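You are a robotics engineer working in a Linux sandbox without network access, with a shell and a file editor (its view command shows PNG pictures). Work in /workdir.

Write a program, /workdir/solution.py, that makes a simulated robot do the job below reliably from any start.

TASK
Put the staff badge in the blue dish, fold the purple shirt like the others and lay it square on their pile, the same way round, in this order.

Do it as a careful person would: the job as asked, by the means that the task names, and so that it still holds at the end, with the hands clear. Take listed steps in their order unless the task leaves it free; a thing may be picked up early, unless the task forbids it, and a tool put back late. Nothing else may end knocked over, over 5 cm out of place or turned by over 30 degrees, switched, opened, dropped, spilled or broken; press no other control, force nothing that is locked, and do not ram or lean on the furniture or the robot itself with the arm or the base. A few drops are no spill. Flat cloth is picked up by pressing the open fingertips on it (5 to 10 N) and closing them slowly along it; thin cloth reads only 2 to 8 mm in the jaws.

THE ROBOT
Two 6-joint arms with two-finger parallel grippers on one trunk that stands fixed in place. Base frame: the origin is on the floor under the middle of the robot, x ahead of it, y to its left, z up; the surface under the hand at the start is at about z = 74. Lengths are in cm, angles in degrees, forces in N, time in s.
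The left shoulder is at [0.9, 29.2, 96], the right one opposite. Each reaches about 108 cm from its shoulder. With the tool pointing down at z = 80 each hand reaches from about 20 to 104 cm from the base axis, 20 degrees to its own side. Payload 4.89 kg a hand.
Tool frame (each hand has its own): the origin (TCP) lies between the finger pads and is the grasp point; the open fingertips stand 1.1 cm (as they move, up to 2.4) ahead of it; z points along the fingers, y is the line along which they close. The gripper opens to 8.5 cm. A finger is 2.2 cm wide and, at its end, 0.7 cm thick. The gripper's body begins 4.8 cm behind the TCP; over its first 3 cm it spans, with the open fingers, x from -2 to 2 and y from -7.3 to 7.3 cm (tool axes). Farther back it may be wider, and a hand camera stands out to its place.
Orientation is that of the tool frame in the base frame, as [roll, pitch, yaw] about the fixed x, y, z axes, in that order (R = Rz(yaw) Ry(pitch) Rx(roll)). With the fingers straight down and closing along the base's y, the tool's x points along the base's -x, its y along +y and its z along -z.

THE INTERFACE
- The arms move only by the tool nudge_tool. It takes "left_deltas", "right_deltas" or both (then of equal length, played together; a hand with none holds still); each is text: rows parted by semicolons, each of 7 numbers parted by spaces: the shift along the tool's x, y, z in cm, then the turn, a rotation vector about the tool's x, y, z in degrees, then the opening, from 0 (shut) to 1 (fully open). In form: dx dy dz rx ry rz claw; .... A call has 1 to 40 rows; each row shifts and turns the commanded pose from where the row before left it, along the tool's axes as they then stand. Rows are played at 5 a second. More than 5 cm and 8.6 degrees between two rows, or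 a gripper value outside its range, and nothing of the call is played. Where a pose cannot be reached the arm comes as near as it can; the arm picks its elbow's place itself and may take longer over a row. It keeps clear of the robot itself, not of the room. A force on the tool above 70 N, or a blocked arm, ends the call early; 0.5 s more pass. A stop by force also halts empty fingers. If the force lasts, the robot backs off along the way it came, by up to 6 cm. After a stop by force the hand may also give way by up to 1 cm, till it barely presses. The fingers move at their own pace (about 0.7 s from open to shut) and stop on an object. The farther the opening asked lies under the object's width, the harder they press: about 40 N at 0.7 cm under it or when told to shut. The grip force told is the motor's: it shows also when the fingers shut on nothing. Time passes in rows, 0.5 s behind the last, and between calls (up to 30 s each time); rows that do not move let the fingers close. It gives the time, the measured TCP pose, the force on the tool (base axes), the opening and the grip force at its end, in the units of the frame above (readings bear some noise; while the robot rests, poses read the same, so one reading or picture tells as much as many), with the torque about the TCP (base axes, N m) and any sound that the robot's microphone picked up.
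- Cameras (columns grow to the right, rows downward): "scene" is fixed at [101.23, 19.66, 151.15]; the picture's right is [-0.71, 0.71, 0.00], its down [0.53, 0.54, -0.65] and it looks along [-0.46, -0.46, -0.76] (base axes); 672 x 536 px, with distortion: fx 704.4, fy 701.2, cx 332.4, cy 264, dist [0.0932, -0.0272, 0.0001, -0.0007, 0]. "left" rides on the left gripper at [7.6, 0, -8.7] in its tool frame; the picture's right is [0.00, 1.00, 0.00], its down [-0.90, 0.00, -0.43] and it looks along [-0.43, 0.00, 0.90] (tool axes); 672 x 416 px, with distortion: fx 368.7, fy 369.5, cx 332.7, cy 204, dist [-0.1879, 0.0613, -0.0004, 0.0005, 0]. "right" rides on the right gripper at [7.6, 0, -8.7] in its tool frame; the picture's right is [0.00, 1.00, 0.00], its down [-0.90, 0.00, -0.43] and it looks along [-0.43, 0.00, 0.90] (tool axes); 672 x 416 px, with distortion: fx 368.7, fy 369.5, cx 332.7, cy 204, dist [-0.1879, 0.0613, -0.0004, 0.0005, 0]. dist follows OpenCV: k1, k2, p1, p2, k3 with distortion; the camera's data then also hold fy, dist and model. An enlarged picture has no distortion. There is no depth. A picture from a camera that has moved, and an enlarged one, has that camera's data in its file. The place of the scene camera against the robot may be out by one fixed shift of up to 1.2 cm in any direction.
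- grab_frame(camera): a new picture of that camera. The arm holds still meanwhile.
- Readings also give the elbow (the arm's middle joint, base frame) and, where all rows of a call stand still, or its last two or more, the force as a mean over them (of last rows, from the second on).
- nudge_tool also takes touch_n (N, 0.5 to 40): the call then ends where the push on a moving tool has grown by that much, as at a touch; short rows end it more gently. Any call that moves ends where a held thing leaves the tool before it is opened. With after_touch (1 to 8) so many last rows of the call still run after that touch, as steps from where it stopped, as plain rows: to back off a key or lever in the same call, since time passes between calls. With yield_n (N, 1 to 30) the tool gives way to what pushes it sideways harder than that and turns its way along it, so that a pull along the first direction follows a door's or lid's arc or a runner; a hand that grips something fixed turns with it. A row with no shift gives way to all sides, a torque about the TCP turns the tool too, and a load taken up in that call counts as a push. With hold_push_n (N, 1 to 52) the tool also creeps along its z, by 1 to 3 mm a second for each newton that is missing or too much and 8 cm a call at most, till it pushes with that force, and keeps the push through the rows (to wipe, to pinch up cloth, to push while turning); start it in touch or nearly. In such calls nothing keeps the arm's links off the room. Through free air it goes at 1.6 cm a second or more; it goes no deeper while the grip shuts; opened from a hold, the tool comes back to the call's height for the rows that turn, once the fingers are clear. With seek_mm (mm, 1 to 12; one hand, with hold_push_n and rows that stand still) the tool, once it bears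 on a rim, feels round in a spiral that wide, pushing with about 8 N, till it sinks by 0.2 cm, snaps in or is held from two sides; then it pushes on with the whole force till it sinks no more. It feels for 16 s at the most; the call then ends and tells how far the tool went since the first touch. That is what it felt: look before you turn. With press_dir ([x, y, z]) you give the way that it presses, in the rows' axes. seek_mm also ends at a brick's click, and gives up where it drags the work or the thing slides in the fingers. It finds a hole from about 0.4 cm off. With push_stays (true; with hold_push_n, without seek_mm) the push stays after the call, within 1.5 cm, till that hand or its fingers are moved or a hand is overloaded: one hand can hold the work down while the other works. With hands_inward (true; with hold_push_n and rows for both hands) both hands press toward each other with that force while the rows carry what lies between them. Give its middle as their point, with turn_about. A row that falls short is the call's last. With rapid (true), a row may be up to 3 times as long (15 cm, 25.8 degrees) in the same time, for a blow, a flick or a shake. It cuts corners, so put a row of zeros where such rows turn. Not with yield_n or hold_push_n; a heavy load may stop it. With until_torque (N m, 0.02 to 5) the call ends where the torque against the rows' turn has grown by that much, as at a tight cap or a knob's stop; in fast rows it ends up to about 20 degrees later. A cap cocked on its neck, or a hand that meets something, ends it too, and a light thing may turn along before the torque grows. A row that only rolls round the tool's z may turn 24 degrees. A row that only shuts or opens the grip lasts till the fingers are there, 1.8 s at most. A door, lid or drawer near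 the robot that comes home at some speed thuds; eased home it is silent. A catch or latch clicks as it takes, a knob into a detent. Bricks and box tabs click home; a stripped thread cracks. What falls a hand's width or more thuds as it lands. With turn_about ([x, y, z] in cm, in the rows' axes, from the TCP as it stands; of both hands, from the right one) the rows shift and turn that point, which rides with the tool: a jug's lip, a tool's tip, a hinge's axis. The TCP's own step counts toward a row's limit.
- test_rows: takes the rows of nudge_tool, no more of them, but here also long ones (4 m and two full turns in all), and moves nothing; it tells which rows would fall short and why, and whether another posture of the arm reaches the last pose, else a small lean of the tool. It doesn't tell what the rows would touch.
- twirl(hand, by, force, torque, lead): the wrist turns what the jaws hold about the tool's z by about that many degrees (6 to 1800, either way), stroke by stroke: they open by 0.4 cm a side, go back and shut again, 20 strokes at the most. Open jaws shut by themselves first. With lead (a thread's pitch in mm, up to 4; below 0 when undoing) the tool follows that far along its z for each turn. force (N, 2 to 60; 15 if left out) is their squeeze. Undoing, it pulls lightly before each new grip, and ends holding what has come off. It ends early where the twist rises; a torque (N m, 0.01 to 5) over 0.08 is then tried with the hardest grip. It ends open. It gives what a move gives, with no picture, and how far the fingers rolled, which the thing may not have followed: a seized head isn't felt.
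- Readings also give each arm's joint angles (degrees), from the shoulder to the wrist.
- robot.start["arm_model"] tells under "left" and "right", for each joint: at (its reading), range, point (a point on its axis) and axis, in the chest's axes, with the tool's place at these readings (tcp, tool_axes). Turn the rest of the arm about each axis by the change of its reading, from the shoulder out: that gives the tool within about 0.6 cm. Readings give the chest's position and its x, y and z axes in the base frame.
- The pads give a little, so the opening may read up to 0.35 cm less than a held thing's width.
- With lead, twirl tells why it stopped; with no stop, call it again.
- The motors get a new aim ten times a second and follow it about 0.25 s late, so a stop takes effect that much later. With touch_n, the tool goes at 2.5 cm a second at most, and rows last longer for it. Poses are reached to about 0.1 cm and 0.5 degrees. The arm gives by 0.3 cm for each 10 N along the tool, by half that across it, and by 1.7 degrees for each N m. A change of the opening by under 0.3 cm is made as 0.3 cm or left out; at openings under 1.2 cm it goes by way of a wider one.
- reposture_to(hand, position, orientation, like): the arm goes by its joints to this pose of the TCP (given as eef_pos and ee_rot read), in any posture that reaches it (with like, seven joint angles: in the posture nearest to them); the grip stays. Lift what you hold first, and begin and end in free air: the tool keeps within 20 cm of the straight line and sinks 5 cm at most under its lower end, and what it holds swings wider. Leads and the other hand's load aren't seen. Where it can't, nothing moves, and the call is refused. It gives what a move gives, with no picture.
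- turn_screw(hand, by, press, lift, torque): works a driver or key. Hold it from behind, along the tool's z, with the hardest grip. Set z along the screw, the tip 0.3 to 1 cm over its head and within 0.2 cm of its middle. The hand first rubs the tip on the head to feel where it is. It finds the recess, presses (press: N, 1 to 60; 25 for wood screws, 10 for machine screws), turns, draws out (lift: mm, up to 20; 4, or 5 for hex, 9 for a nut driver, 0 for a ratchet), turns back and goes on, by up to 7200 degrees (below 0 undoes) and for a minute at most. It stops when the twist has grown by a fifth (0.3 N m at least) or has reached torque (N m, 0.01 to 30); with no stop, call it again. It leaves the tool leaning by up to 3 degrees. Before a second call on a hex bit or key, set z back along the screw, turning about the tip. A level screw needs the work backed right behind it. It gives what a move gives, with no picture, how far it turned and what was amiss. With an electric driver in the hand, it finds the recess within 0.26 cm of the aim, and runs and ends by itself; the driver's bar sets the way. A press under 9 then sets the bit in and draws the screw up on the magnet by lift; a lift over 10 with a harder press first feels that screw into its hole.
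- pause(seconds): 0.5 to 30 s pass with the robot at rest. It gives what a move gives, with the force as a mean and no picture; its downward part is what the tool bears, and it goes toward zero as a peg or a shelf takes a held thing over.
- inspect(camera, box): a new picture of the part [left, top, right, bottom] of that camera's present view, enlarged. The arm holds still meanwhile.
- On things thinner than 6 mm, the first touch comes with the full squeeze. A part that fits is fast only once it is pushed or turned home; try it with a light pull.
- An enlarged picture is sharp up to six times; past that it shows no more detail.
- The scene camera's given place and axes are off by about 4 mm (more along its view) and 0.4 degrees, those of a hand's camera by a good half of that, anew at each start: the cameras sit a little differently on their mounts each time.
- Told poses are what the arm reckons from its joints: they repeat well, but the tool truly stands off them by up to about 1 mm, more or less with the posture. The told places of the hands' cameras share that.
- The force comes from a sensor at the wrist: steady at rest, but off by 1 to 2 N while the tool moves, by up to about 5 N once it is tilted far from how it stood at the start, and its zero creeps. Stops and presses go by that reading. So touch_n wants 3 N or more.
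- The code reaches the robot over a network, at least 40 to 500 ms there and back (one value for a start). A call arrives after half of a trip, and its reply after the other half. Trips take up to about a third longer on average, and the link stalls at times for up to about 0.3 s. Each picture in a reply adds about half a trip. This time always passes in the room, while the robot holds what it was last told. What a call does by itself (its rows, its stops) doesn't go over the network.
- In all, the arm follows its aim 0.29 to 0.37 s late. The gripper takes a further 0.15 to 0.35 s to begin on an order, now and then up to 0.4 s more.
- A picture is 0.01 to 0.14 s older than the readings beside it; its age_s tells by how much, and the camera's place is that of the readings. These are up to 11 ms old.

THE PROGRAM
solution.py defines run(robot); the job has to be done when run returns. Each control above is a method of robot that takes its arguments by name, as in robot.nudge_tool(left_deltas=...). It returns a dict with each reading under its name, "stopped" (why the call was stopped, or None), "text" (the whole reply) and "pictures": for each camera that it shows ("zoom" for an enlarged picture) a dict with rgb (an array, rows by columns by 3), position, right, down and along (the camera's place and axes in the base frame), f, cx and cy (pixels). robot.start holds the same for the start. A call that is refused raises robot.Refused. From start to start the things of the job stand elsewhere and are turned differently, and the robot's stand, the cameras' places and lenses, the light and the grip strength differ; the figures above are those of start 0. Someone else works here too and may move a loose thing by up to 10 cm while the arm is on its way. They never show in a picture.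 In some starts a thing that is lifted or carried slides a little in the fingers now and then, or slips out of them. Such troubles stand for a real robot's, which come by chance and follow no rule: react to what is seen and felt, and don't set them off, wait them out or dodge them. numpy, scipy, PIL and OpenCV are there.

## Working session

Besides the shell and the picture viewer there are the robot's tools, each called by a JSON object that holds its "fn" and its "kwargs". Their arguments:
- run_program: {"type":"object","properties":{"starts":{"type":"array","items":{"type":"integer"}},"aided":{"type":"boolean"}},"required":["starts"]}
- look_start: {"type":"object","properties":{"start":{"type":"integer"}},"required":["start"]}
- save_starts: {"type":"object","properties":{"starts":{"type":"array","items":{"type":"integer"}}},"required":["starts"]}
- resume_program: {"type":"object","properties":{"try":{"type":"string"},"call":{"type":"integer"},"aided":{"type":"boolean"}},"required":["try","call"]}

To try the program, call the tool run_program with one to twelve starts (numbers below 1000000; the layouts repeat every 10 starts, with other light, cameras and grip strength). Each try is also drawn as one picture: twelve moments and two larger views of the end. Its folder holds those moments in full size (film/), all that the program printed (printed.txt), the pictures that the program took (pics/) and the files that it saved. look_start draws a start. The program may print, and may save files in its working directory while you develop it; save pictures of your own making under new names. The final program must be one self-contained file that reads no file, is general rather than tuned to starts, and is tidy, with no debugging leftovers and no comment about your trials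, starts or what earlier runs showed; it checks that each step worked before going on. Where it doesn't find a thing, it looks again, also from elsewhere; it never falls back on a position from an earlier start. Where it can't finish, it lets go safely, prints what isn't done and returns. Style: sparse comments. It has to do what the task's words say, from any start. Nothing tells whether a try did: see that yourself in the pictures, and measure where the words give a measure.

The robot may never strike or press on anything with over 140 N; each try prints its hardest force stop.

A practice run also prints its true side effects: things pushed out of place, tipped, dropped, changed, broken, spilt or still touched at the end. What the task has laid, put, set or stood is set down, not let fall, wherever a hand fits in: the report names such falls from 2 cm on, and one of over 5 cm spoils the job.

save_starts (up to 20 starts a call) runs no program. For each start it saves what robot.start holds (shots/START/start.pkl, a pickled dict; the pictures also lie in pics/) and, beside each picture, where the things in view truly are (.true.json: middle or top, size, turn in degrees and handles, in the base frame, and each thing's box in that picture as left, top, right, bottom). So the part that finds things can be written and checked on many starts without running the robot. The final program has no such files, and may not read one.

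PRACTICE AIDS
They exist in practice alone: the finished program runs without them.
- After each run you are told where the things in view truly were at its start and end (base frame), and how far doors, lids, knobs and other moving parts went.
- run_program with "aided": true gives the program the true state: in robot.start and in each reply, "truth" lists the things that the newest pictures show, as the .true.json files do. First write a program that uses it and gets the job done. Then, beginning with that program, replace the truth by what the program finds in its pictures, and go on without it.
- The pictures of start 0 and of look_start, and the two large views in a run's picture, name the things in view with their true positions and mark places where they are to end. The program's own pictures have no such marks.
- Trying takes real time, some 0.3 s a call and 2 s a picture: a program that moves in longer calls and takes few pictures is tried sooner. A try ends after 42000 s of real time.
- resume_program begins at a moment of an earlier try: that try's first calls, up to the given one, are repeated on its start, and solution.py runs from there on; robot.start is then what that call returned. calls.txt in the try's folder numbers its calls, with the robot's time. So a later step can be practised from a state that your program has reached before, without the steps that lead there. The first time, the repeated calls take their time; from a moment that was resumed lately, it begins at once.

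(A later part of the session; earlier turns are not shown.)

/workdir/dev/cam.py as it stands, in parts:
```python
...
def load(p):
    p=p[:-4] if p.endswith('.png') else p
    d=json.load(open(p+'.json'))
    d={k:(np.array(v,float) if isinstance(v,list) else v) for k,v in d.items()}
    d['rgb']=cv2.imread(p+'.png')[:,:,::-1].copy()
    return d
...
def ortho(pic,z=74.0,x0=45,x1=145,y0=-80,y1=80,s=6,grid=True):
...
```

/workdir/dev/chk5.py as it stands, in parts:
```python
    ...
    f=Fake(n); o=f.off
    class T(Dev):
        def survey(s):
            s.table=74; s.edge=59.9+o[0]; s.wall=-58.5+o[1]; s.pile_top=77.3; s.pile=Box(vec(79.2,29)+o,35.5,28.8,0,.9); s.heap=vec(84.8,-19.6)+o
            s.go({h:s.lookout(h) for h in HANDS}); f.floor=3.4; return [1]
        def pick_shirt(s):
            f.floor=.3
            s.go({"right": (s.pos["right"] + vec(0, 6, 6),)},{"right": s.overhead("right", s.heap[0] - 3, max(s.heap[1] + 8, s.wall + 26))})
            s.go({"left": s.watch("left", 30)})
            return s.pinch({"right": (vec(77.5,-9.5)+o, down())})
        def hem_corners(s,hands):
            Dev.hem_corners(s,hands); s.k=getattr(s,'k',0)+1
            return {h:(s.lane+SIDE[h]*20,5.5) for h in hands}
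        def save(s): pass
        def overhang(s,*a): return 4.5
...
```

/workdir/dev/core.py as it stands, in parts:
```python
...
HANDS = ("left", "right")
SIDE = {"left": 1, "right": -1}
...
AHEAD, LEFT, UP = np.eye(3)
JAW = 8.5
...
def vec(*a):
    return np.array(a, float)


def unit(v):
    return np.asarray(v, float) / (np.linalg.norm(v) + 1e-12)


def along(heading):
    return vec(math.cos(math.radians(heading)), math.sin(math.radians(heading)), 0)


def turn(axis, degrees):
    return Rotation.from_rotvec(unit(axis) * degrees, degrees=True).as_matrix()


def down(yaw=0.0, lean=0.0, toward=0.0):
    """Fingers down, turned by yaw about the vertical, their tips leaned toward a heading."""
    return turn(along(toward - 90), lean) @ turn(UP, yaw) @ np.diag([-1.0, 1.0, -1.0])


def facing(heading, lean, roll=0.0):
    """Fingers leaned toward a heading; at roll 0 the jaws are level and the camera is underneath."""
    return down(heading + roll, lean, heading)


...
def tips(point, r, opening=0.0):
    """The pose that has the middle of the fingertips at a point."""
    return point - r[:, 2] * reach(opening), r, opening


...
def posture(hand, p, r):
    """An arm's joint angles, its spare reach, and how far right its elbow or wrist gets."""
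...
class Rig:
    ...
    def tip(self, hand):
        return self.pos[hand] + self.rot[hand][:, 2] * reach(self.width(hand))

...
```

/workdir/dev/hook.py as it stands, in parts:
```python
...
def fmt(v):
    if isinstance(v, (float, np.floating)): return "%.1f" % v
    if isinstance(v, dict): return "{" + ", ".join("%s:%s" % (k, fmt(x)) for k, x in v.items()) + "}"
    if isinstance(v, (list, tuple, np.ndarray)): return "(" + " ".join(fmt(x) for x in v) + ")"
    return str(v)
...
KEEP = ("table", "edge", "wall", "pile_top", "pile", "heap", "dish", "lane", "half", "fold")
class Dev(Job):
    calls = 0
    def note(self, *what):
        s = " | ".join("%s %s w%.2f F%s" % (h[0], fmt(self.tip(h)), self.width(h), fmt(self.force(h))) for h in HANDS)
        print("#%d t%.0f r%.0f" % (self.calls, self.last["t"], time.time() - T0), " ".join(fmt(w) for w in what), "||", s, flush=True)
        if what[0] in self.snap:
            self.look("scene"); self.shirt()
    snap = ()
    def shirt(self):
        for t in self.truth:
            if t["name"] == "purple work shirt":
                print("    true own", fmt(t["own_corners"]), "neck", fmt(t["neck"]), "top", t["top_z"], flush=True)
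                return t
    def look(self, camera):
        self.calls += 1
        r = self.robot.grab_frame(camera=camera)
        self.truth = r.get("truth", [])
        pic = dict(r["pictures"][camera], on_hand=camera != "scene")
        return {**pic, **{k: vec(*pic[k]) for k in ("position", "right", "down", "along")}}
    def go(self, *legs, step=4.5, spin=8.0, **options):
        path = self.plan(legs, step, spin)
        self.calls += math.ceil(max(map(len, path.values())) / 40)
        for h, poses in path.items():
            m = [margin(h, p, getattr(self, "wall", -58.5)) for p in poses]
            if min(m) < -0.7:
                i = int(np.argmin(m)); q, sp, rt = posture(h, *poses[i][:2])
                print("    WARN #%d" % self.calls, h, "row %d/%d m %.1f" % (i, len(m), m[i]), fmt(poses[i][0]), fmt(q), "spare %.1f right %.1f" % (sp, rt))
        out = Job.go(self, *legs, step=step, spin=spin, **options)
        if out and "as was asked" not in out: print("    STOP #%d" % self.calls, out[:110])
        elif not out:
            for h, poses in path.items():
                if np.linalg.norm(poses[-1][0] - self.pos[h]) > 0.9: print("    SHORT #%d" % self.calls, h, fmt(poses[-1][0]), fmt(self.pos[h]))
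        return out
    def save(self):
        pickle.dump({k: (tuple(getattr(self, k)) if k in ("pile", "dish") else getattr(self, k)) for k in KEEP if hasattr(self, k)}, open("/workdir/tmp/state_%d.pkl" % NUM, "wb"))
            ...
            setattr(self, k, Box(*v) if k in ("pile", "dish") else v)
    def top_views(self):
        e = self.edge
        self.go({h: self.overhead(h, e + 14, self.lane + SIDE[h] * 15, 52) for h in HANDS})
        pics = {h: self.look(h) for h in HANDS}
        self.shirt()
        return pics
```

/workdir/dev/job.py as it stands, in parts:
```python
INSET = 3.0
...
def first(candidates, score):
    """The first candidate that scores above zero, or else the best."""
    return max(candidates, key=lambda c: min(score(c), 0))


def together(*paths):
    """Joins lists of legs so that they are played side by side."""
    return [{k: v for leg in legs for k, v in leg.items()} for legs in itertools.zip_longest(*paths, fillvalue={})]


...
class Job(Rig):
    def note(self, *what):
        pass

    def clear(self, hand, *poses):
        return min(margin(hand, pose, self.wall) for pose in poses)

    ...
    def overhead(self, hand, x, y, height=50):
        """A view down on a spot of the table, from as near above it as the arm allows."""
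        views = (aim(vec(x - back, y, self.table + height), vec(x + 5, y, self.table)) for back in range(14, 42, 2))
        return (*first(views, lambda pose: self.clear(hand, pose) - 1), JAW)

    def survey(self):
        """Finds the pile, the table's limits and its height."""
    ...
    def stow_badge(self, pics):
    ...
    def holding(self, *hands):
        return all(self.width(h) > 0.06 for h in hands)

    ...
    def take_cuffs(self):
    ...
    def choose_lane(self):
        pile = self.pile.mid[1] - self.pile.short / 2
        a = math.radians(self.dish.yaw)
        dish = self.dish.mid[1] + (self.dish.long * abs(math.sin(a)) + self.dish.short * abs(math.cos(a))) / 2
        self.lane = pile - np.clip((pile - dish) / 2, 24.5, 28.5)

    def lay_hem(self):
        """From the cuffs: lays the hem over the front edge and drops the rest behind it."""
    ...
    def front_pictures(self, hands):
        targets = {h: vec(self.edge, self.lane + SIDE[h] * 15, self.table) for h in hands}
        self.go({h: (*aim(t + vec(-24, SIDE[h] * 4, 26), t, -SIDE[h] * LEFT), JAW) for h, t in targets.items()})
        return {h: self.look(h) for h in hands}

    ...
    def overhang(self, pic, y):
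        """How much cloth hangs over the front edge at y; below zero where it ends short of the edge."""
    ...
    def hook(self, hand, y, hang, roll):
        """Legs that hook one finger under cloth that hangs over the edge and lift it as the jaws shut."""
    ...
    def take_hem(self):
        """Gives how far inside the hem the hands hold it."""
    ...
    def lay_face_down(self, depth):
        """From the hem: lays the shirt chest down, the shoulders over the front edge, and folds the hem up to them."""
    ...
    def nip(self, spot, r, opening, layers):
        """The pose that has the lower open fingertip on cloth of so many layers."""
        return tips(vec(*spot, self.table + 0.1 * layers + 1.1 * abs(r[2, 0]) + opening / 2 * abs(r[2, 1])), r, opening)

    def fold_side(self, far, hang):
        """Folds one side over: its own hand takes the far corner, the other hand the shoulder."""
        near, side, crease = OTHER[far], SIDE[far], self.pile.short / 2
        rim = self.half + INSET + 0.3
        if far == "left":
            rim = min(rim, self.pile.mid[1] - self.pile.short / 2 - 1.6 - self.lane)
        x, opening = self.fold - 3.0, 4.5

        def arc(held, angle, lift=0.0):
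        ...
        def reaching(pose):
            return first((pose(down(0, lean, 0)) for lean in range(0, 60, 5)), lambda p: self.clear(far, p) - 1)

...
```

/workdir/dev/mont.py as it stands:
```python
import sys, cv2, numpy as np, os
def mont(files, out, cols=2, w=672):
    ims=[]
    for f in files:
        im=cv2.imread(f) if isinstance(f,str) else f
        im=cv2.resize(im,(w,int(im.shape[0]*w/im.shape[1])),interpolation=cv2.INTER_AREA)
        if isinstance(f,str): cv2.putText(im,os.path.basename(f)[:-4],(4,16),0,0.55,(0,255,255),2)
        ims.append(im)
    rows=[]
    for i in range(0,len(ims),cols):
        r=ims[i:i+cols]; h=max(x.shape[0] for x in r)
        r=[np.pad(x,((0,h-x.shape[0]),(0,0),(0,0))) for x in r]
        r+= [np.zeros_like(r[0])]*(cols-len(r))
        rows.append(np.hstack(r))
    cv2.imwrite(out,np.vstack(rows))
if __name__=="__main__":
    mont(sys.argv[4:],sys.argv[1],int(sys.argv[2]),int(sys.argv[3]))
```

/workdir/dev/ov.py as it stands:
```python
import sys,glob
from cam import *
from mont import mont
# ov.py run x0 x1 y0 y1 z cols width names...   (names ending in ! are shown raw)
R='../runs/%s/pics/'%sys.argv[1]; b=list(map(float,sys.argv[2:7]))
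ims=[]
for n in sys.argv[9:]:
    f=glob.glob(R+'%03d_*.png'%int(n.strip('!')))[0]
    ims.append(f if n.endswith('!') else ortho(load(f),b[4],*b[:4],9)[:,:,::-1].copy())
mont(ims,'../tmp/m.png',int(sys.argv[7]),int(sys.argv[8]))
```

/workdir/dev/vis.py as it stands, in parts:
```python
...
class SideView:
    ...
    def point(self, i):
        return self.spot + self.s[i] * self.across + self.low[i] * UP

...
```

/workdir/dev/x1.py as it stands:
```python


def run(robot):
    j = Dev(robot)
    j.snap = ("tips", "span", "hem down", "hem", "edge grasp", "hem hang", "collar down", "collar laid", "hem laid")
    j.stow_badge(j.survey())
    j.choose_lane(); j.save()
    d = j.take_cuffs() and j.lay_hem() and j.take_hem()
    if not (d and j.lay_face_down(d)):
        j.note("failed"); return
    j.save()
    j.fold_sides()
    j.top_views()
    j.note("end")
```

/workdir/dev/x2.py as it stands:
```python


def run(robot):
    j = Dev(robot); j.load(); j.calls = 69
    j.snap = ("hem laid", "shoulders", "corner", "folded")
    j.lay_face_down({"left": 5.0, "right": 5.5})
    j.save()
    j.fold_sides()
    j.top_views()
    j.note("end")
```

View /workdir/runs/015_start2/film.png

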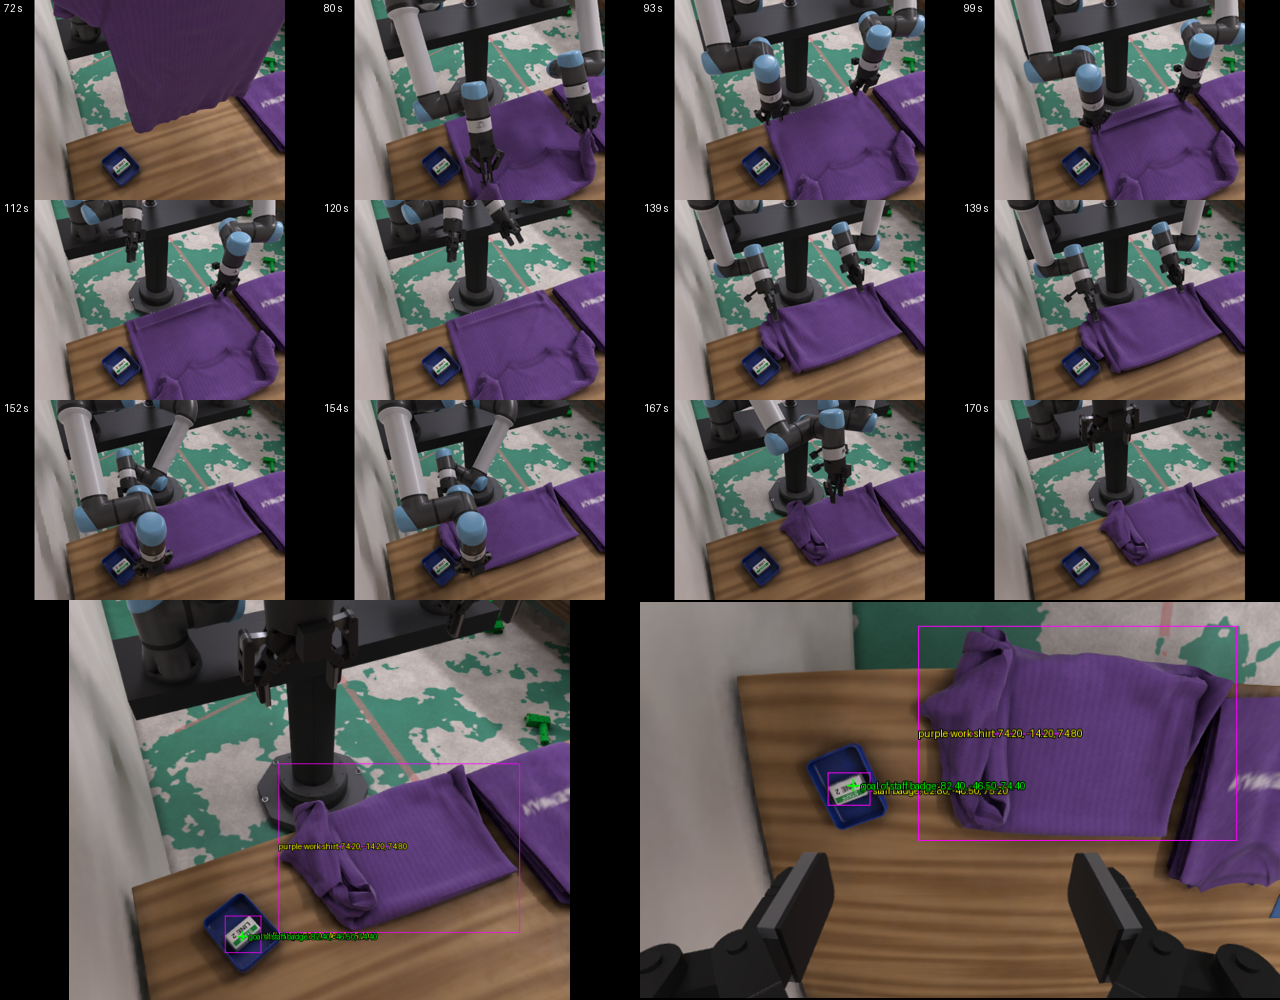

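```bash
cd /workdir/dev; python3 ov.py 015_start2 55 100 -55 15 75 3 520 95! 98! 99! 105! 107! 112! 114 115 115!
```

```text
(no output)
```

View /workdir/tmp/m.png

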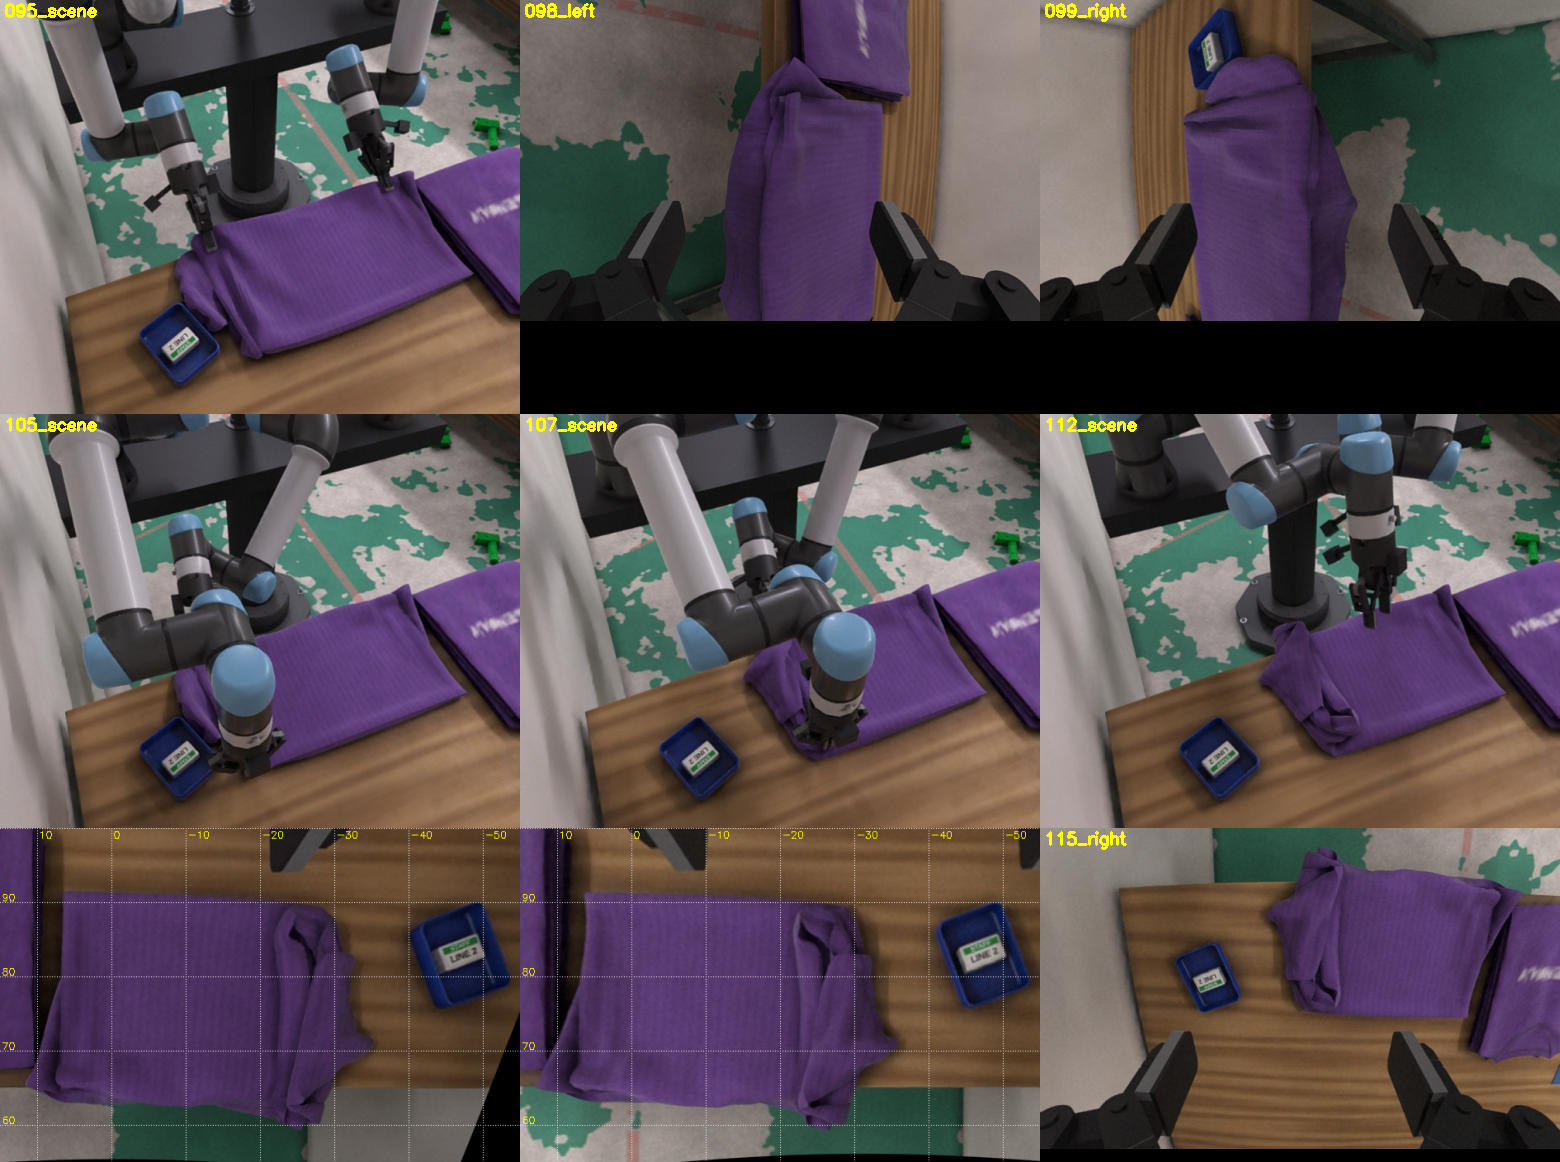

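```bash
cd /workdir/dev; cat fake.py; cat cam.py | head -40; python3 - <<'E'
import json,glob
for n in range(10):
    f=glob.glob('/workdir/shots/%d/**/*scene*.true.json'%n,recursive=True)[0]
    d=json.load(open(f)); d=d if isinstance(d,list) else d.get('things',d)
    print(n,[(t['name'],t.get('centre',t.get('top')),t.get('size')) for t in d if t['name'] not in('staff badge','dish','blue dish','purple work shirt')])
E
ls ../runs/012_start1/pics | grep png | head -30 | tr '\n' ' '
```

```text
"""Kinematic stand-in: checks rows, reach and time, with vision replaced by known numbers."""
import sys, pickle, json, runpy, numpy as np
from scipy.spatial.transform import Rotation
class Fake:
    class Refused(Exception): pass
    def __init__(s, n):
        s.start = pickle.load(open(f"/workdir/shots/{n}/start.pkl", "rb"))
        s.things = {}
        for c in ("scene", "left", "right"):
            for t in json.load(open(f"/workdir/shots/{n}/pics/000_{c}.true.json"))["things"]: s.things.setdefault(t["name"], t)
        s.off = np.array(s.things['purple work shirt']['centre'][:2]) - (84.8, -19.8)
        s.st = dict(s.start); s.t = 0; s.floor = 0.3
    def nudge_tool(s, **kw):
        st = dict(s.st); n = 0; st["stopped"] = None
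        for h in ("left", "right"):
            if h + "_deltas" in kw:
                p = np.array(st[h + "_eef_pos"]); r = Rotation.from_euler("xyz", st[h + "_ee_rot"], degrees=True).as_matrix()
                rows = kw[h + "_deltas"].split(";"); n = len(rows); assert n <= 40
                k = 3 if kw.get("rapid") else 1
                for row in rows:
                    v = np.array(row.split(), float)
                    assert np.linalg.norm(v[:3]) <= 5 * k and (np.linalg.norm(v[3:6]) <= 8.6 * k) and 0 <= v[6] <= 1, row
                    p = p + r @ v[:3]; r = r @ Rotation.from_rotvec(v[3:6], degrees=True).as_matrix()
                st[h + "_eef_pos"] = list(p); st[h + "_ee_rot"] = list(Rotation.from_matrix(r).as_euler("xyz", degrees=True)); st[h + "_grip_width"] = max(s.floor, v[6] * 8.5)
        s.t += n * 0.2 + 0.9; st["t"] = s.t; s.st = st
        return st
    def grab_frame(s, camera): return s.start
    def pause(s, seconds): return s.st
import json, cv2, numpy as np
def load(p):
    p=p[:-4] if p.endswith('.png') else p
    d=json.load(open(p+'.json'))
    d={k:(np.array(v,float) if isinstance(v,list) else v) for k,v in d.items()}
    d['rgb']=cv2.imread(p+'.png')[:,:,::-1].copy()
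    return d
def project(pic,P):
    d=np.asarray(P,float)-pic['position']
    z=d@pic['along']; zz=np.maximum(z,1e-3)
    x=d@pic['right']/zz; y=d@pic['down']/zz
    r2=x*x+y*y
    ok=(z>0.5)&(r2<1.9)
    if 'dist' in pic:
        k1,k2,p1,p2,k3=pic['dist']
        f=1+k1*r2+k2*r2*r2+k3*r2**3
        x,y=x*f+2*p1*x*y+p2*(r2+2*x*x), y*f+p1*(r2+2*y*y)+2*p2*x*y
    u=pic['f']*x+pic['cx']; v=pic.get('fy',pic['f'])*y+pic['cy']
    return np.stack([np.where(ok,u,-1e3),np.where(ok,v,-1e3)],-1)
def ortho(pic,z=74.0,x0=45,x1=145,y0=-80,y1=80,s=6,grid=True):
    xs=x1-(np.arange(int((x1-x0)*s))+.5)/s; ys=y1-(np.arange(int((y1-y0)*s))+.5)/s
    P=np.stack(np.broadcast_arrays(xs[:,None],ys[None,:],z),-1)
    uv=project(pic,P).astype(np.float32)
    im=cv2.remap(pic['rgb'],uv[...,0],uv[...,1],cv2.INTER_LINEAR)
    if grid:
        for x in range(int(np.ceil(x0/10))*10,int(x1)+1,10):
            r=int((x1-x)*s); im[r:r+1,::3]=(255,255,255); cv2.putText(im,str(x),(2,r-2),0,.4,(255,255,0),1)
        for y in range(int(np.ceil(y0/10))*10,int(y1)+1,10):
            c=int((y1-y)*s); im[::3,c:c+1]=(255,255,255); cv2.putText(im,str(y),(c+2,12),0,.4,(255,255,0),1)
    return im
0 [('folded purple shirt', [79.7, 28.9, 76.9], [28.6, 37.2, 2.0]), ('folded purple shirt', [81.5, 28.2, 74.9], [28.6, 37.2, 2.0])]
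1 [('folded purple shirt', [79.7, 28.9, 76.9], [28.6, 37.2, 2.0]), ('folded purple shirt', [81.5, 28.2, 74.9], [28.6, 37.2, 2.0])]
2 [('folded purple shirt', [84.7, 23.9, 76.9], [28.6, 37.2, 2.0]), ('folded purple shirt', [86.5, 23.2, 74.9], [28.6, 37.2, 2.0])]
3 []
4 [('folded purple shirt', [79.7, 18.9, 76.9], [28.6, 37.2, 2.0])]
5 [('folded purple shirt', [79.7, 28.9, 76.9], [28.6, 37.2, 2.0]), ('folded purple shirt', [81.5, 28.2, 74.9], [28.6, 37.2, 2.0])]
6 [('folded purple shirt', [79.7, 18.9, 76.9], [28.6, 37.2, 2.0]), ('folded purple shirt', [81.5, 18.2, 74.9], [28.6, 37.2, 2.0])]
7 []
8 [('folded purple shirt', [79.7, 18.9, 76.9], [28.6, 37.2, 2.0]), ('folded purple shirt', [81.5, 18.2, 74.9], [28.6, 37.2, 2.0])]
9 [('folded purple shirt', [79.7, 18.9, 76.9], [28.6, 37.2, 2.0]), ('folded purple shirt', [81.5, 18.2, 74.9], [28.6, 37.2, 2.0])]
000_left.png 000_right.png 000_scene.png 002_left.png 003_right.png 009_left.png 013_right.png 017_scene.png 018_left.png 019_right.png 023_right.png 027_scene.png 028_left.png 029_right.png 033_right.png 037_scene.png 038_left.png 039_right.png 043_right.png 047_scene.png 048_left.png 049_right.png 053_right.png 057_scene.png 058_left.png 059_right.png 063_right.png 
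```

```bash
cd /workdir/dev; python3 - <<'E'
from cam import *
from mont import mont
R='../runs/012_start1/pics/'
ims=[R+'002_left.png',R+'009_left.png',ortho(load(R+'002_left.png'),77,50,110,0,75,8)[:,:,::-1].copy(),ortho(load(R+'009_left.png'),77,50,110,0,75,8)[:,:,::-1].copy()]
mont(ims,'../tmp/m.png',2,680)
E
```

```text
(no output)
```

View /workdir/tmp/m.png

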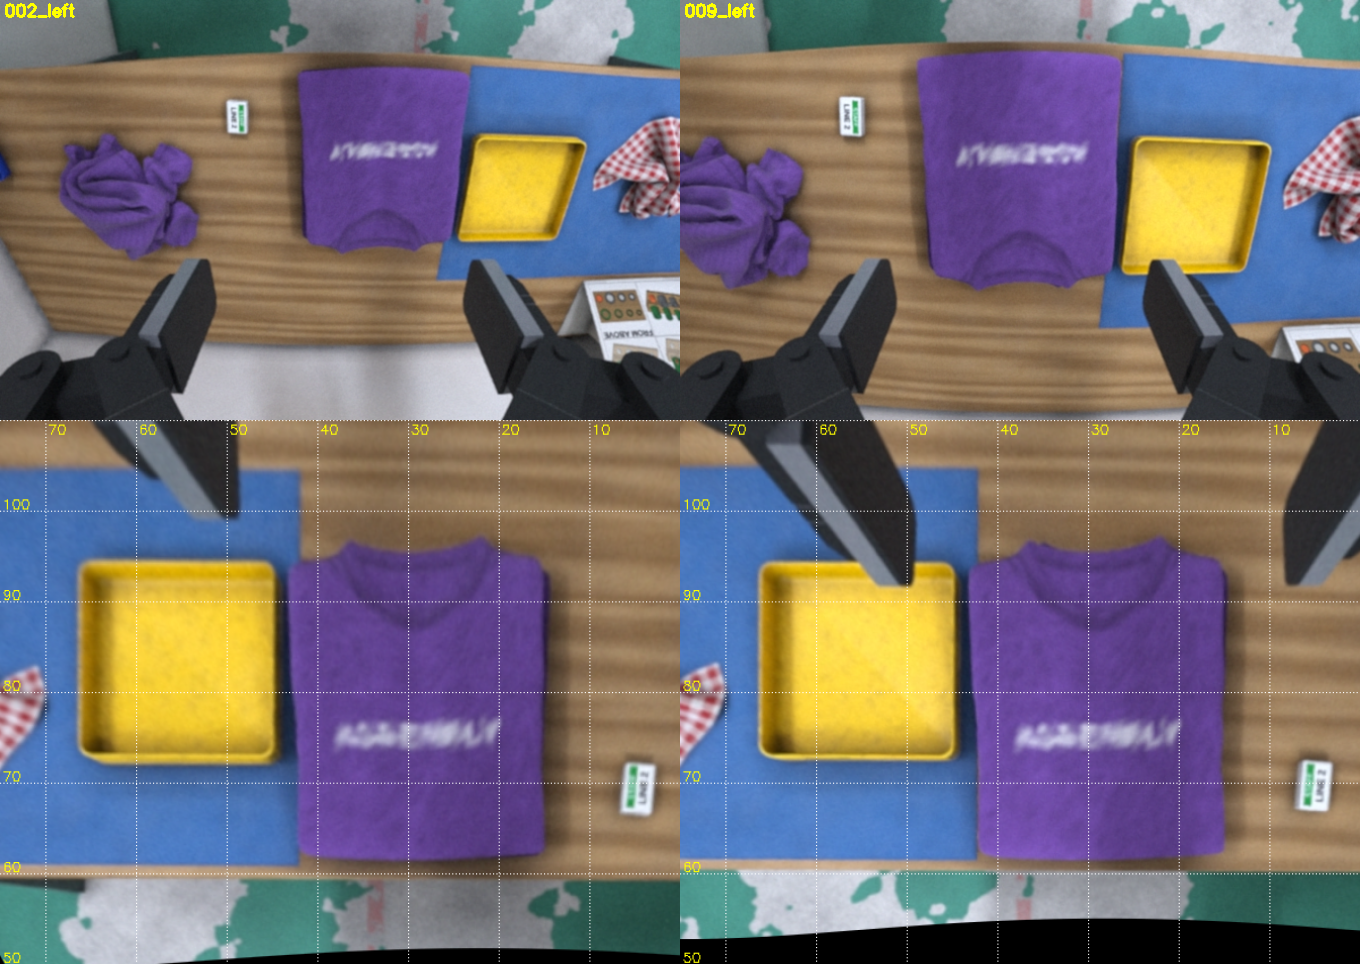

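```bash
cd /workdir/dev; cp job.py job_v015.py; python3 - <<'E'
s=open('job.py').read()
i=s.index("    def fold_side(self, far, hang):")
s=s[:i]+'''    def reaching(self, hand, point, r, opening=0.0, toward=None):
        """The pose with the fingertips at a point, leaned away from the shoulder as far as the reach needs."""
        if toward is None:
            toward = math.degrees(math.atan2(point[1] - SIDE[hand] * 42, point[0] - 6))
        poses = (tips(point, turn(along(toward - 90), lean) @ r, opening) for lean in range(0, 75, 3))
        return first(poses, lambda p: self.clear(hand, p) - 0.8)

    def far_pinch(self, y, opening, layers, tilt=0.0):
        """The right hand's pose for a pinch at the far end of the doubled shirt."""
        r = self.reaching("right", vec(self.fold - 3, y, self.table + 1), down(180, tilt, -90), opening, 0)[1]
        return self.nip((self.fold - 3, y), r, opening, layers)

    def press_and_shut(self, hand, pose):
        self.go({hand: pose}, step=0.5, touch_n=11)
        self.go({hand: (self.pos[hand] + 0.15 * UP, None, 0.0)})

    def fold_left_side(self):
        """The left hand takes the shoulder, the right hand the far corner, and both carry the side over."""
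        crease, opening = self.pile.short / 2, 4.5
        hang = self.overhang(self.front_pictures(["left"])["left"], self.lane + self.half)
        rim = min(self.half + INSET + 0.3, self.pile.mid[1] - crease - 1.6 - self.lane)
        p, r, _ = pose = self.far_pinch(self.lane + rim - opening / 2, opening, 3)
        self.note("shoulder", hang, rim)
        self.go({"right": (p + vec(-8, -22, 18), r, opening)})
        self.go(*together([{"right": (p + 10 * UP,)}, {"right": (p + 3 * UP,)}], self.hook("left", self.lane + self.half, hang, 90)))
        self.press_and_shut("right", pose)
        self.note("corner")
        if not self.holding(*HANDS):
            return False

        def arc(hand, held, angle):
            radius, a = held - crease - 0.9 * angle / 180, math.radians(angle)
            return vec(self.tip(hand)[0], self.lane + crease + radius * math.cos(a), self.table + radius * math.sin(a) + 0.8 + angle / 130)

        self.go(*({"right": self.reaching("right", arc("right", rim - opening + 0.6, angle), down(180), toward=0),
                   "left": tips(arc("left", self.half, angle), self.rot["left"] @ turn(UP, angle))}
                  for angle in (45, 90, 135, 180)), step=2.5)
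        self.note("folded")
        p, q, back = self.pos["right"], self.pos["left"], -self.rot["left"][:, 2]
        self.go({"right": (p - 0.3 * LEFT, None, 3.0), "left": (q + 0.3 * back, None, 2.5)},
                {"right": (p - 1.5 * LEFT,), "left": (q + 1.2 * back,), "rows": 3},
                {"right": (p + vec(0, -5, 1.5),), "left": (q + 7 * back,), "rows": 3},
                {"right": (p + vec(-6, -8, 14),), "left": (q + 9 * back + vec(0, 14, 10),)})
        return True

    def take_crease(self):
        """The left hand takes the crease from the side where it overhangs, the right hand pinches its far end."""
        y, r = self.lane + self.pile.short / 2 + 0.3, facing(-82, 62, 90)
        at = vec(self.edge - 2.1, y - 2.6, self.table + 0.6)
        p, s, w = pose = self.far_pinch(y - 1.6, 6.0, 3)
        self.go({"left": tips(at + vec(-7, 14, 10), r, JAW), "right": (p + vec(-3, -4, 12), s, w)},
                {"left": tips(at + vec(-1.4, 9, 0), r, JAW), "right": (p + 4 * UP,)},
                {"left": tips(at, r, JAW), "step": 2.5})
        self.note("at crease")
        self.go({"left": tips(at + 0.4 * UP, r), "rows": 4}, {"rows": 2})
        self.press_and_shut("right", pose)
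        self.note("crease")
        return self.holding(*HANDS)

    def drape_on_pile(self):
        """Swings the shirt round by its crease and drapes it on the pile, which makes the second side fold."""
        pile, depth = self.pile, 2.4
        span = np.linalg.norm((self.tip("left") - self.tip("right"))[:2]) - 0.5
        start = (self.tip("left") + self.tip("right")) / 2
        ahead, left = along(pile.yaw), along(pile.yaw + 90)
        end = vec(*pile.mid, self.pile_top) + (span / 2 + 3.3 - pile.long / 2) * ahead + (pile.short / 2 - depth) * left

        def both(mid, heading, rots=None):
            rots = rots or {"left": down(max(heading - 180, -152)), "right": down(heading)}
            return {h: self.reaching(h, mid + SIDE[h] * span / 2 * along(heading), rots[h]) for h in HANDS}

        high = self.pile_top + 51
        body = pile.short - depth + 0.8
        side = self.half + INSET + pile.short / 2 - depth
        over = end - (2 * body - side - 4) * left
        self.go(both(start + vec(0, -4, 8), 180, {"left": facing(-82, 45, 90), "right": down(180)}),
                both(vec(start[0] - 2, start[1] - 10, self.table + 34), 180), step=3)
        self.note("lifted")
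        swing = vec(self.edge + 10, self.lane + 10, high)
        self.go(*(both(swing + (vec(*over[:2], high) - swing) * (1 - h / 180) ** 2, h) for h in (165, 135, 90, 45)),
                both(vec(*over[:2], high), pile.yaw), {"rows": 4}, step=3.5)
        self.note("swung")
        path = [(2 * body - side - 2, side + 1), (body + 3, body + 3), (body - 2, body - 1)]
        path += [(max(z - 2.2, 0), z) for z in (16, 8, 4, 1.8)]
        self.go(*(both(end - u * left + z * UP, pile.yaw) for u, z in path), step=2.5)
        self.note("draped")
        held = self.holding(*HANDS)
        p = dict(self.pos)
        self.go({h: (p[h], None, 3.2) for h in HANDS}, {"rows": 2},
                {"left": (p["left"] + vec(0, 3, 2.5),), "right": (p["right"] + vec(-2.5, 2.5, 2.5),), "rows": 3},
                {"left": (p["left"] + vec(-6, 6, 14),), "right": (p["right"] + vec(-12, -4, 12),)})
        return held
'''
open('job.py','w').write(s)

s=open('hook.py').read()
s=s.replace("class Dev(Job):",'''def skeleton(hand, p, r):
    m = vec(1, -SIDE[hand], 1); base = vec(6, -42, 96)
    q = np.radians(posture(hand, p, r)[0])
    out, across = along(math.degrees(q[0])), along(math.degrees(q[0]) + 90)
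    z = r[:, 2] * m; w2 = p * m - 24.2 * z
    el = base + 42.5 * (math.sin(q[1]) * out + math.cos(q[1]) * UP)
    w1 = w2 - 10 * unit(np.cross(z, across)) - 13.4 * across
    w1b = w1 + 13.4 * across
    segs = [("upper", base + 13.8 * across, el + 13.8 * across, 5.5), ("elbow", el - 4 * across, el + 16 * across, 6), ("fore", el, w1, 4.2),
            ("w1", w1 - 2 * across, w1b, 4.5), ("w2", w1b + 0.3 * (w1b - w2), w2, 4.5), ("w3", w2 - 3 * z, p * m - 10 * z, 4.5)]
    segs = [(n, a * m, b * m, k) for n, a, b, k in segs]
    return segs + [("jaw", p + r @ (0, -5, -6), p + r @ (0, 5, -6), 2.5), ("fing", p + r @ (0, 0, -6), p + r @ (0, 0, 2), 2), ("cam", p + r @ (4, 0, -10), p + r @ (10, 0, -10), 2.8)]
def gap(L, R):
    t = np.linspace(0, 1, 9)[:, None]
    A, B = skeleton("left", *L[:2]), skeleton("right", *R[:2])
    return min((np.linalg.norm((a + t * (b - a))[:, None] - (c + t * (d - c))[None], axis=2).min() - k - l, n, m) for n, a, b, k in A for m, c, d, l in B)
class Dev(Job):''')
s=s.replace("        out = Job.go(self,",'''        if self.check:
            n = max(map(len, path.values()))
            g = [gap(*(path[h][i] if h in path else (self.pos[h], self.rot[h]) for h in HANDS)) for i in range(n)]
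            i = min(range(n), key=lambda k: g[k][0])
            if g[i][0] < 3: print("    WARN #%d near row %d/%d" % (self.calls, i, n), fmt(g[i]))
        out = Job.go(self,''')
s=s.replace("    calls = 0\n","    calls = 0\n    check = False\n")
s=s.replace('''    def top_views(self):''','''    def pile_views(self):
        self.go({"right": (self.pos["right"] + vec(-5, -20, 10),)})
        self.go({"left": self.overhead("left", *self.pile.mid, 50)})
        self.look("left"); self.shirt(); self.look("scene")
    def peek(self):
        self.go({"right": self.overhead("right", self.edge + 12, self.lane, 44)})
        self.look("right")
    def top_views(self):''')
open('hook.py','w').write(s)
open('x1.py','w').write('''

def run(robot):
    j = Dev(robot)
    j.snap = ("tips", "span", "hem down", "hem", "hem laid", "folded", "crease", "lifted", "swung", "draped")
    j.stow_badge(j.survey())
    j.choose_lane(); j.save()
    d = j.take_cuffs() and j.lay_hem() and j.take_hem()
    if not (d and j.lay_face_down(d)):
        j.note("failed"); return
    j.save()
    j.fold_left_side() and (j.peek() or j.take_crease()) and j.drape_on_pile()
    j.pile_views()
    j.note("end")
''')
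open('x2.py','w').write('''

def run(robot):
    j = Dev(robot); j.load(); j.calls = 73
    j.snap = ("corner", "folded", "at crease", "crease", "lifted", "swung", "draped")
    j.fold_left_side() and (j.peek() or j.take_crease()) and j.drape_on_pile()
    j.pile_views()
    j.note("end")
''')
s=open('chk5.py').read()
s=s.replace("    class T(Dev):\n","    class T(Dev):\n        check=True\n")
open('chk5.py','w').write(s)
E
cat core.py vis.py job.py hook.py x1.py > ../solution.py; python3 chk5.py 2 | cut -c1-190
```

```text
0 170
    WARN #39 near row 14/15 (2.6 w3 w3)
    WARN #67 near row 30/34 (1.9 w2 jaw)
    WARN #69 near row 11/32 (-1.2 w2 w3)
1 172
    WARN #39 near row 14/15 (2.6 w3 w3)
    WARN #67 near row 30/34 (1.9 w2 jaw)
    WARN #69 near row 11/32 (-1.2 w2 w3)
2 171
    WARN #39 near row 13/14 (2.6 w3 w3)
    WARN #65 near row 13/14 (-2.9 jaw w2)
    WARN #67 near row 0/34 (-1.9 jaw w2)
    WARN #69 near row 14/32 (-2.4 w2 w3)
#4 t8 r3 badge ((76.8 -7.5) 5.6 3.4 -28.0 1) 30 || l (60.4 21.0 126.9) w8.50 F(0.0 0.0 0.0) | r (69.1 -3.4 87.1) w6.50 F(0.0 0.0 0.0)
#10 t17 r3 dish ((82.4 -46.5) 12 9 21.0 1) (82.0 -45.4 77.3) || l (60.4 21.0 126.9) w8.50 F(0.0 0.0 0.0) | r (78.6 -36.6 85.9) w3.40 F(0.0 0.0 0.0)
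#15 t25 r3 placed ((82.4 -46.5) 5.6 3.4 111.0 1) ((82.4 -46.5) 12 9 21.0 1) || l (60.4 21.0 126.9) w8.50 F(0.0 0.0 0.0) | r (79.2 -38.0 87.7) w8.50 F(0.0 0.0 0.0)
#26 t46 r3 tips (((64.0 -15.0 100.0) 5 -80) ((74.0 -4.0 107.0) 5 -68)) || l (53.1 15.3 118.7) w8.50 F(0.0 0.0 0.0) | r (66.0 -7.0 170.0) w0.30 F(0.0 0.0 0.0)
#33 t61 r3 span 74.4 || l (76.9 22.7 134.0) w0.30 F(0.0 0.0 0.0) | r (76.9 -53.3 134.0) w0.30 F(0.0 0.0 0.0)
#35 t64 r3 hem down || l (56.9 21.9 115.5) w0.30 F(0.0 0.0 0.0) | r (56.9 -52.5 115.5) w0.30 F(0.0 0.0 0.0)
    WARN #39 near row 13/14 (2.6 w3 w3)
#41 t75 r3 hem {left:(4.7 5.5), right:(-35.3 5.5)} || l (48.9 -0.3 91.4) w8.50 F(0.0 0.0 0.0) | r (48.9 -30.3 91.4) w8.50 F(0.0 0.0 0.0)
#43 t81 r3 edge grasp || l (64.4 4.7 74.4) w0.30 F(0.0 0.0 0.0) | r (64.0 -35.3 74.4) w0.30 F(0.0 0.0 0.0)
#44 t85 r3 hem hang || l (68.9 4.7 142.0) w0.30 F(0.0 0.0 0.0) | r (68.9 -35.3 142.0) w0.30 F(0.0 0.0 0.0)
#45 t94 r3 hem laid || l (65.6 4.7 75.8) w0.30 F(0.0 0.0 0.0) | r (65.6 -35.3 75.8) w0.30 F(0.0 0.0 0.0)
#49 t98 r3 shoulder 4.5 23.3 || l (48.9 -0.3 91.4) w8.50 F(0.0 0.0 0.0) | r (59.0 -35.3 80.4) w3.00 F(0.0 0.0 0.0)
#54 t115 r3 corner || l (64.4 4.7 74.4) w0.30 F(0.0 0.0 0.0) | r (88.2 5.8 74.4) w0.30 F(0.0 0.0 0.0)
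#55 t121 r3 folded || l (64.4 -5.6 76.2) w0.30 F(0.0 0.0 0.0) | r (88.1 -4.9 76.2) w0.30 F(0.0 0.0 0.0)
#60 t136 r4 at crease || l (62.8 -3.2 74.6) w8.50 F(0.0 0.0 0.0) | r (88.1 -2.2 78.3) w6.00 F(0.0 0.0 0.0)
#63 t142 r4 crease || l (62.8 -3.2 75.0) w0.30 F(0.0 0.0 0.0) | r (88.1 -2.2 73.9) w0.30 F(0.0 0.0 0.0)
    WARN #65 near row 13/14 (-2.9 jaw w2)
#65 t146 r4 lifted || l (61.0 -12.7 108.0) w0.30 F(0.0 0.0 0.0) | r (85.9 -12.7 108.0) w0.30 F(0.0 0.0 0.0)
    WARN #67 near row 0/34 (-1.9 jaw w2)
#67 t153 r4 swung || l (94.6 20.6 128.3) w0.30 F(0.0 0.0 0.0) | r (69.8 20.6 128.3) w0.30 F(0.0 0.0 0.0)
    WARN #69 near row 14/32 (-2.4 w2 w3)
#69 t161 r4 draped || l (94.6 36.0 79.1) w0.30 F(0.0 0.0 0.0) | r (69.8 36.0 79.1) w0.30 F(0.0 0.0 0.0)
#75 t171 r4 end || l (77.0 24.0 113.6) w8.50 F(0.0 0.0 0.0) | r (52.7 12.0 101.2) w3.20 F(0.0 0.0 0.0)

3 174
    WARN #39 near row 13/14 (2.6 w3 w3)
    WARN #50 right row 13/14 m -2.4 (80.1 -26.2 94.5) (1.8 39.0 66.3 105.3 90.0 -178.2) spare 13.3 right -41.2
    WARN #52 right row 0/42 m -2.2 (80.4 -25.3 94.1) (2.5 39.9 65.3 105.2 90.0 -177.5) spare 12.9 right -40.8
    WARN #57 right row 10/11 m -1.3 (81.4 -22.3 92.5) (5.3 36.1 81.1 135.2 91.6 -175.0) spare 19.6 right -39.7
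    WARN #65 near row 17/18 (-5.1 jaw w3)
    WARN #67 near row 0/35 (-4.0 jaw w2)
    WARN #69 near row 0/32 (-1.6 w2 jaw)
4 173
    WARN #37 right row 8/22 m -0.8 (77.1 -58.3 108.4) (-24.9 18.6 106.0 179.4 86.0 -2.8) spare 32.4 right -61.3
    WARN #39 near row 13/14 (2.6 w3 w3)
    WARN #50 right row 13/14 m -1.4 (75.1 -22.8 94.5) (4.8 33.4 75.6 109.1 90.0 -175.2) spare 17.1 right -40.0
    WARN #52 right row 0/42 m -1.2 (75.4 -21.8 94.1) (5.5 34.4 74.6 109.0 90.0 -174.5) spare 16.7 right -39.7
    WARN #65 near row 15/16 (-4.7 jaw w2)
    WARN #67 near row 0/34 (-3.8 jaw w2)
    WARN #69 near row 14/32 (-0.4 w2 w3)
5 172
    WARN #39 near row 14/15 (2.6 w3 w3)
    WARN #67 near row 33/34 (1.9 w2 jaw)
    WARN #69 near row 11/32 (-1.2 w2 w3)
6 172
    WARN #39 near row 14/15 (2.6 w3 w3)
    WARN #50 right row 13/14 m -2.0 (75.1 -24.9 94.5) (3.1 32.7 76.8 109.5 90.0 -176.9) spare 17.6 right -40.8
    WARN #52 right row 0/42 m -1.7 (75.4 -23.9 94.1) (3.8 33.6 75.9 109.5 90.0 -176.2) spare 17.2 right -40.4
    WARN #57 right row 10/11 m -1.0 (76.5 -21.6 92.5) (6.2 31.3 87.7 133.9 91.6 -174.1) spare 22.7 right -39.6
    WARN #65 near row 16/17 (-5.2 jaw w2)
    WARN #67 near row 0/34 (-4.3 jaw w2)
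    WARN #69 near row 14/32 (-0.4 w2 w3)
7 173
    WARN #33 right row 20/21 m -0.7 (75.2 -55.3 135.4) (-18.6 7.4 78.2 140.1 99.3 6.6) spare 18.3 right -56.2
    WARN #39 near row 14/15 (2.6 w3 w3)
    WARN #65 near row 13/14 (-4.4 jaw w2)
    WARN #67 near row 0/34 (-3.4 jaw w2)
    WARN #69 near row 14/32 (-2.4 w2 w3)
8 173
    WARN #39 near row 14/15 (2.6 w3 w3)
    WARN #50 right row 13/14 m -1.9 (75.1 -24.7 94.5) (3.2 32.8 76.7 109.5 90.0 -176.8) spare 17.6 right -40.7
    WARN #52 right row 0/42 m -1.7 (75.4 -23.8 94.1) (4.0 33.7 75.8 109.4 90.0 -176.0) spare 17.2 right -40.4
    WARN #57 right row 10/11 m -1.0 (76.7 -21.4 92.6) (6.1 33.3 81.7 124.0 90.9 -174.0) spare 19.9 right -39.5
    WARN #65 near row 16/17 (-5.1 jaw w2)
    WARN #67 near row 0/34 (-4.3 jaw w2)
    WARN #69 near row 14/32 (-0.4 w2 w3)
9 174
    WARN #39 near row 13/14 (2.6 w3 w3)
    WARN #50 right row 13/14 m -1.3 (75.1 -22.4 94.5) (5.1 33.6 75.4 109.0 90.0 -174.9) spare 17.0 right -39.9
    WARN #52 right row 0/42 m -1.1 (75.4 -21.5 94.1) (5.8 34.5 74.4 108.9 90.0 -174.2) spare 16.6 right -39.6
    WARN #65 near row 14/15 (-4.6 jaw w2)
    WARN #67 near row 0/34 (-3.7 jaw w2)
    WARN #69 near row 14/32 (-0.4 w2 w3)
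```

```bash
cd /workdir/dev; python3 - <<'E'
s=open('job.py').read()
s=s.replace("down(180, tilt, -90)","down(168, tilt, -90)").replace("angle), down(180), toward=0)","angle), down(168), toward=0)")
s=s.replace('''        def both(mid, heading, rots=None):
            rots = rots or {"left": down(max(heading - 180, -152)), "right": down(heading)}
            return {h: self.reaching(h, mid + SIDE[h] * span / 2 * along(heading), rots[h]) for h in HANDS}
''','''        def both(mid, heading, spread=32):
            yaws = {"left": max(heading - 180, -150), "right": max(heading - 12, 0)}
            return {h: self.reaching(h, mid + SIDE[h] * span / 2 * along(heading), down(yaws[h], spread, -SIDE[h] * 90))
                    for h in HANDS}
''')
s=s.replace('''        self.go(both(start + vec(0, -4, 8), 180, {"left": facing(-82, 45, 90), "right": down(180)}),
                both(vec(start[0] - 2, start[1] - 10, self.table + 34), 180), step=3)
        self.note("lifted")
        swing = vec(self.edge + 10, self.lane + 10, high)
        self.go(*(both(swing + (vec(*over[:2], high) - swing) * (1 - h / 180) ** 2, h) for h in (165, 135, 90, 45)),
''','''        self.go({h: (self.pos[h] + vec(0, -3, 6),) for h in HANDS}, both(start + vec(-1, -8, 18), 180),
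                both(start + vec(-3, -11, 36), 170), step=3)
        self.note("lifted")
        swing = vec(self.edge + 8, self.lane + 10, high)
        self.go(*(both(swing + (vec(*over[:2], high) - swing) * (1 - h / 180) ** 2, h) for h in (140, 105, 70, 35)),
''')
s=s.replace("both(end - u * left + z * UP, pile.yaw) for u, z in path","both(end - u * left + z * UP, pile.yaw, min(32, 12 + z)) for u, z in path")
s=s.replace("(p + vec(-8, -22, 18), r, opening)","(p + vec(-6, -16, 18), r, opening)")
open('job.py','w').write(s)
E
cat core.py vis.py job.py hook.py x1.py > ../solution.py; python3 chk5.py | grep -v "#39" | cut -c1-190
```

```text
0 169
1 171
2 170
3 173
    WARN #50 near row 11/12 (1.1 w3 upper)
    WARN #52 near row 0/42 (1.6 w3 upper)
    WARN #65 right row 15/20 m -1.0 (85.0 -24.4 102.9) (-9.6 34.4 78.0 130.1 44.8 -174.0) spare 18.2 right -52.1
4 172
    WARN #37 right row 8/22 m -0.8 (77.1 -58.3 108.4) (-24.9 18.6 106.0 179.4 86.0 -2.8) spare 32.4 right -61.3
    WARN #50 near row 11/12 (2.6 w3 upper)
5 171
6 171
    WARN #50 near row 11/12 (1.4 w3 upper)
    WARN #52 near row 0/42 (1.9 w3 upper)
    WARN #65 right row 15/20 m -0.9 (80.1 -23.4 103.0) (-9.4 28.4 86.9 131.6 45.1 -173.8) spare 22.4 right -51.1
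7 173
    WARN #33 right row 20/21 m -0.7 (75.2 -55.3 135.4) (-18.6 7.4 78.2 140.1 99.3 6.6) spare 18.3 right -56.2
8 172
    WARN #50 near row 11/12 (1.5 w3 upper)
    WARN #52 near row 0/42 (2.0 w3 upper)
    WARN #65 right row 15/20 m -0.9 (80.1 -23.2 103.0) (-9.2 28.4 86.9 131.7 45.1 -173.6) spare 22.3 right -50.9
9 173
    WARN #50 near row 11/12 (2.8 w3 upper)
```

```bash
cd /workdir/dev; python3 - <<'E'
s=open('job.py').read()
s=s.replace('''        self.go({"right": (p + vec(-6, -16, 18), r, opening)})
        self.go(*together([{"right": (p + 10 * UP,)}, {"right": (p + 3 * UP,)}], self.hook("left", self.lane + self.half, hang, 90)))
''','''        self.go(*together([{"right": (p + vec(-6, -16, 18), r, opening)}, {"right": (p + 10 * UP,)}, {"right": (p + 3 * UP,)}],
                          self.hook("left", self.lane + self.half, hang, 90)))
''')
s=s.replace('"right": max(heading - 12, 0)}','"right": max(heading - 20, 0)}')
open('job.py','w').write(s)
E
cat core.py vis.py job.py hook.py x1.py > ../solution.py; python3 chk5.py | grep -v "#39" | cut -c1-190; cat core.py vis.py job.py hook.py x2.py > ../solution.py
```

```text
0 166
1 169
2 167
3 170
4 169
    WARN #37 right row 8/22 m -0.8 (77.1 -58.3 108.4) (-24.9 18.6 106.0 179.4 86.0 -2.8) spare 32.4 right -61.3
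5 168
6 167
7 170
    WARN #33 right row 20/21 m -0.7 (75.2 -55.3 135.4) (-18.6 7.4 78.2 140.1 99.3 6.6) spare 18.3 right -56.2
8 169
9 170
```

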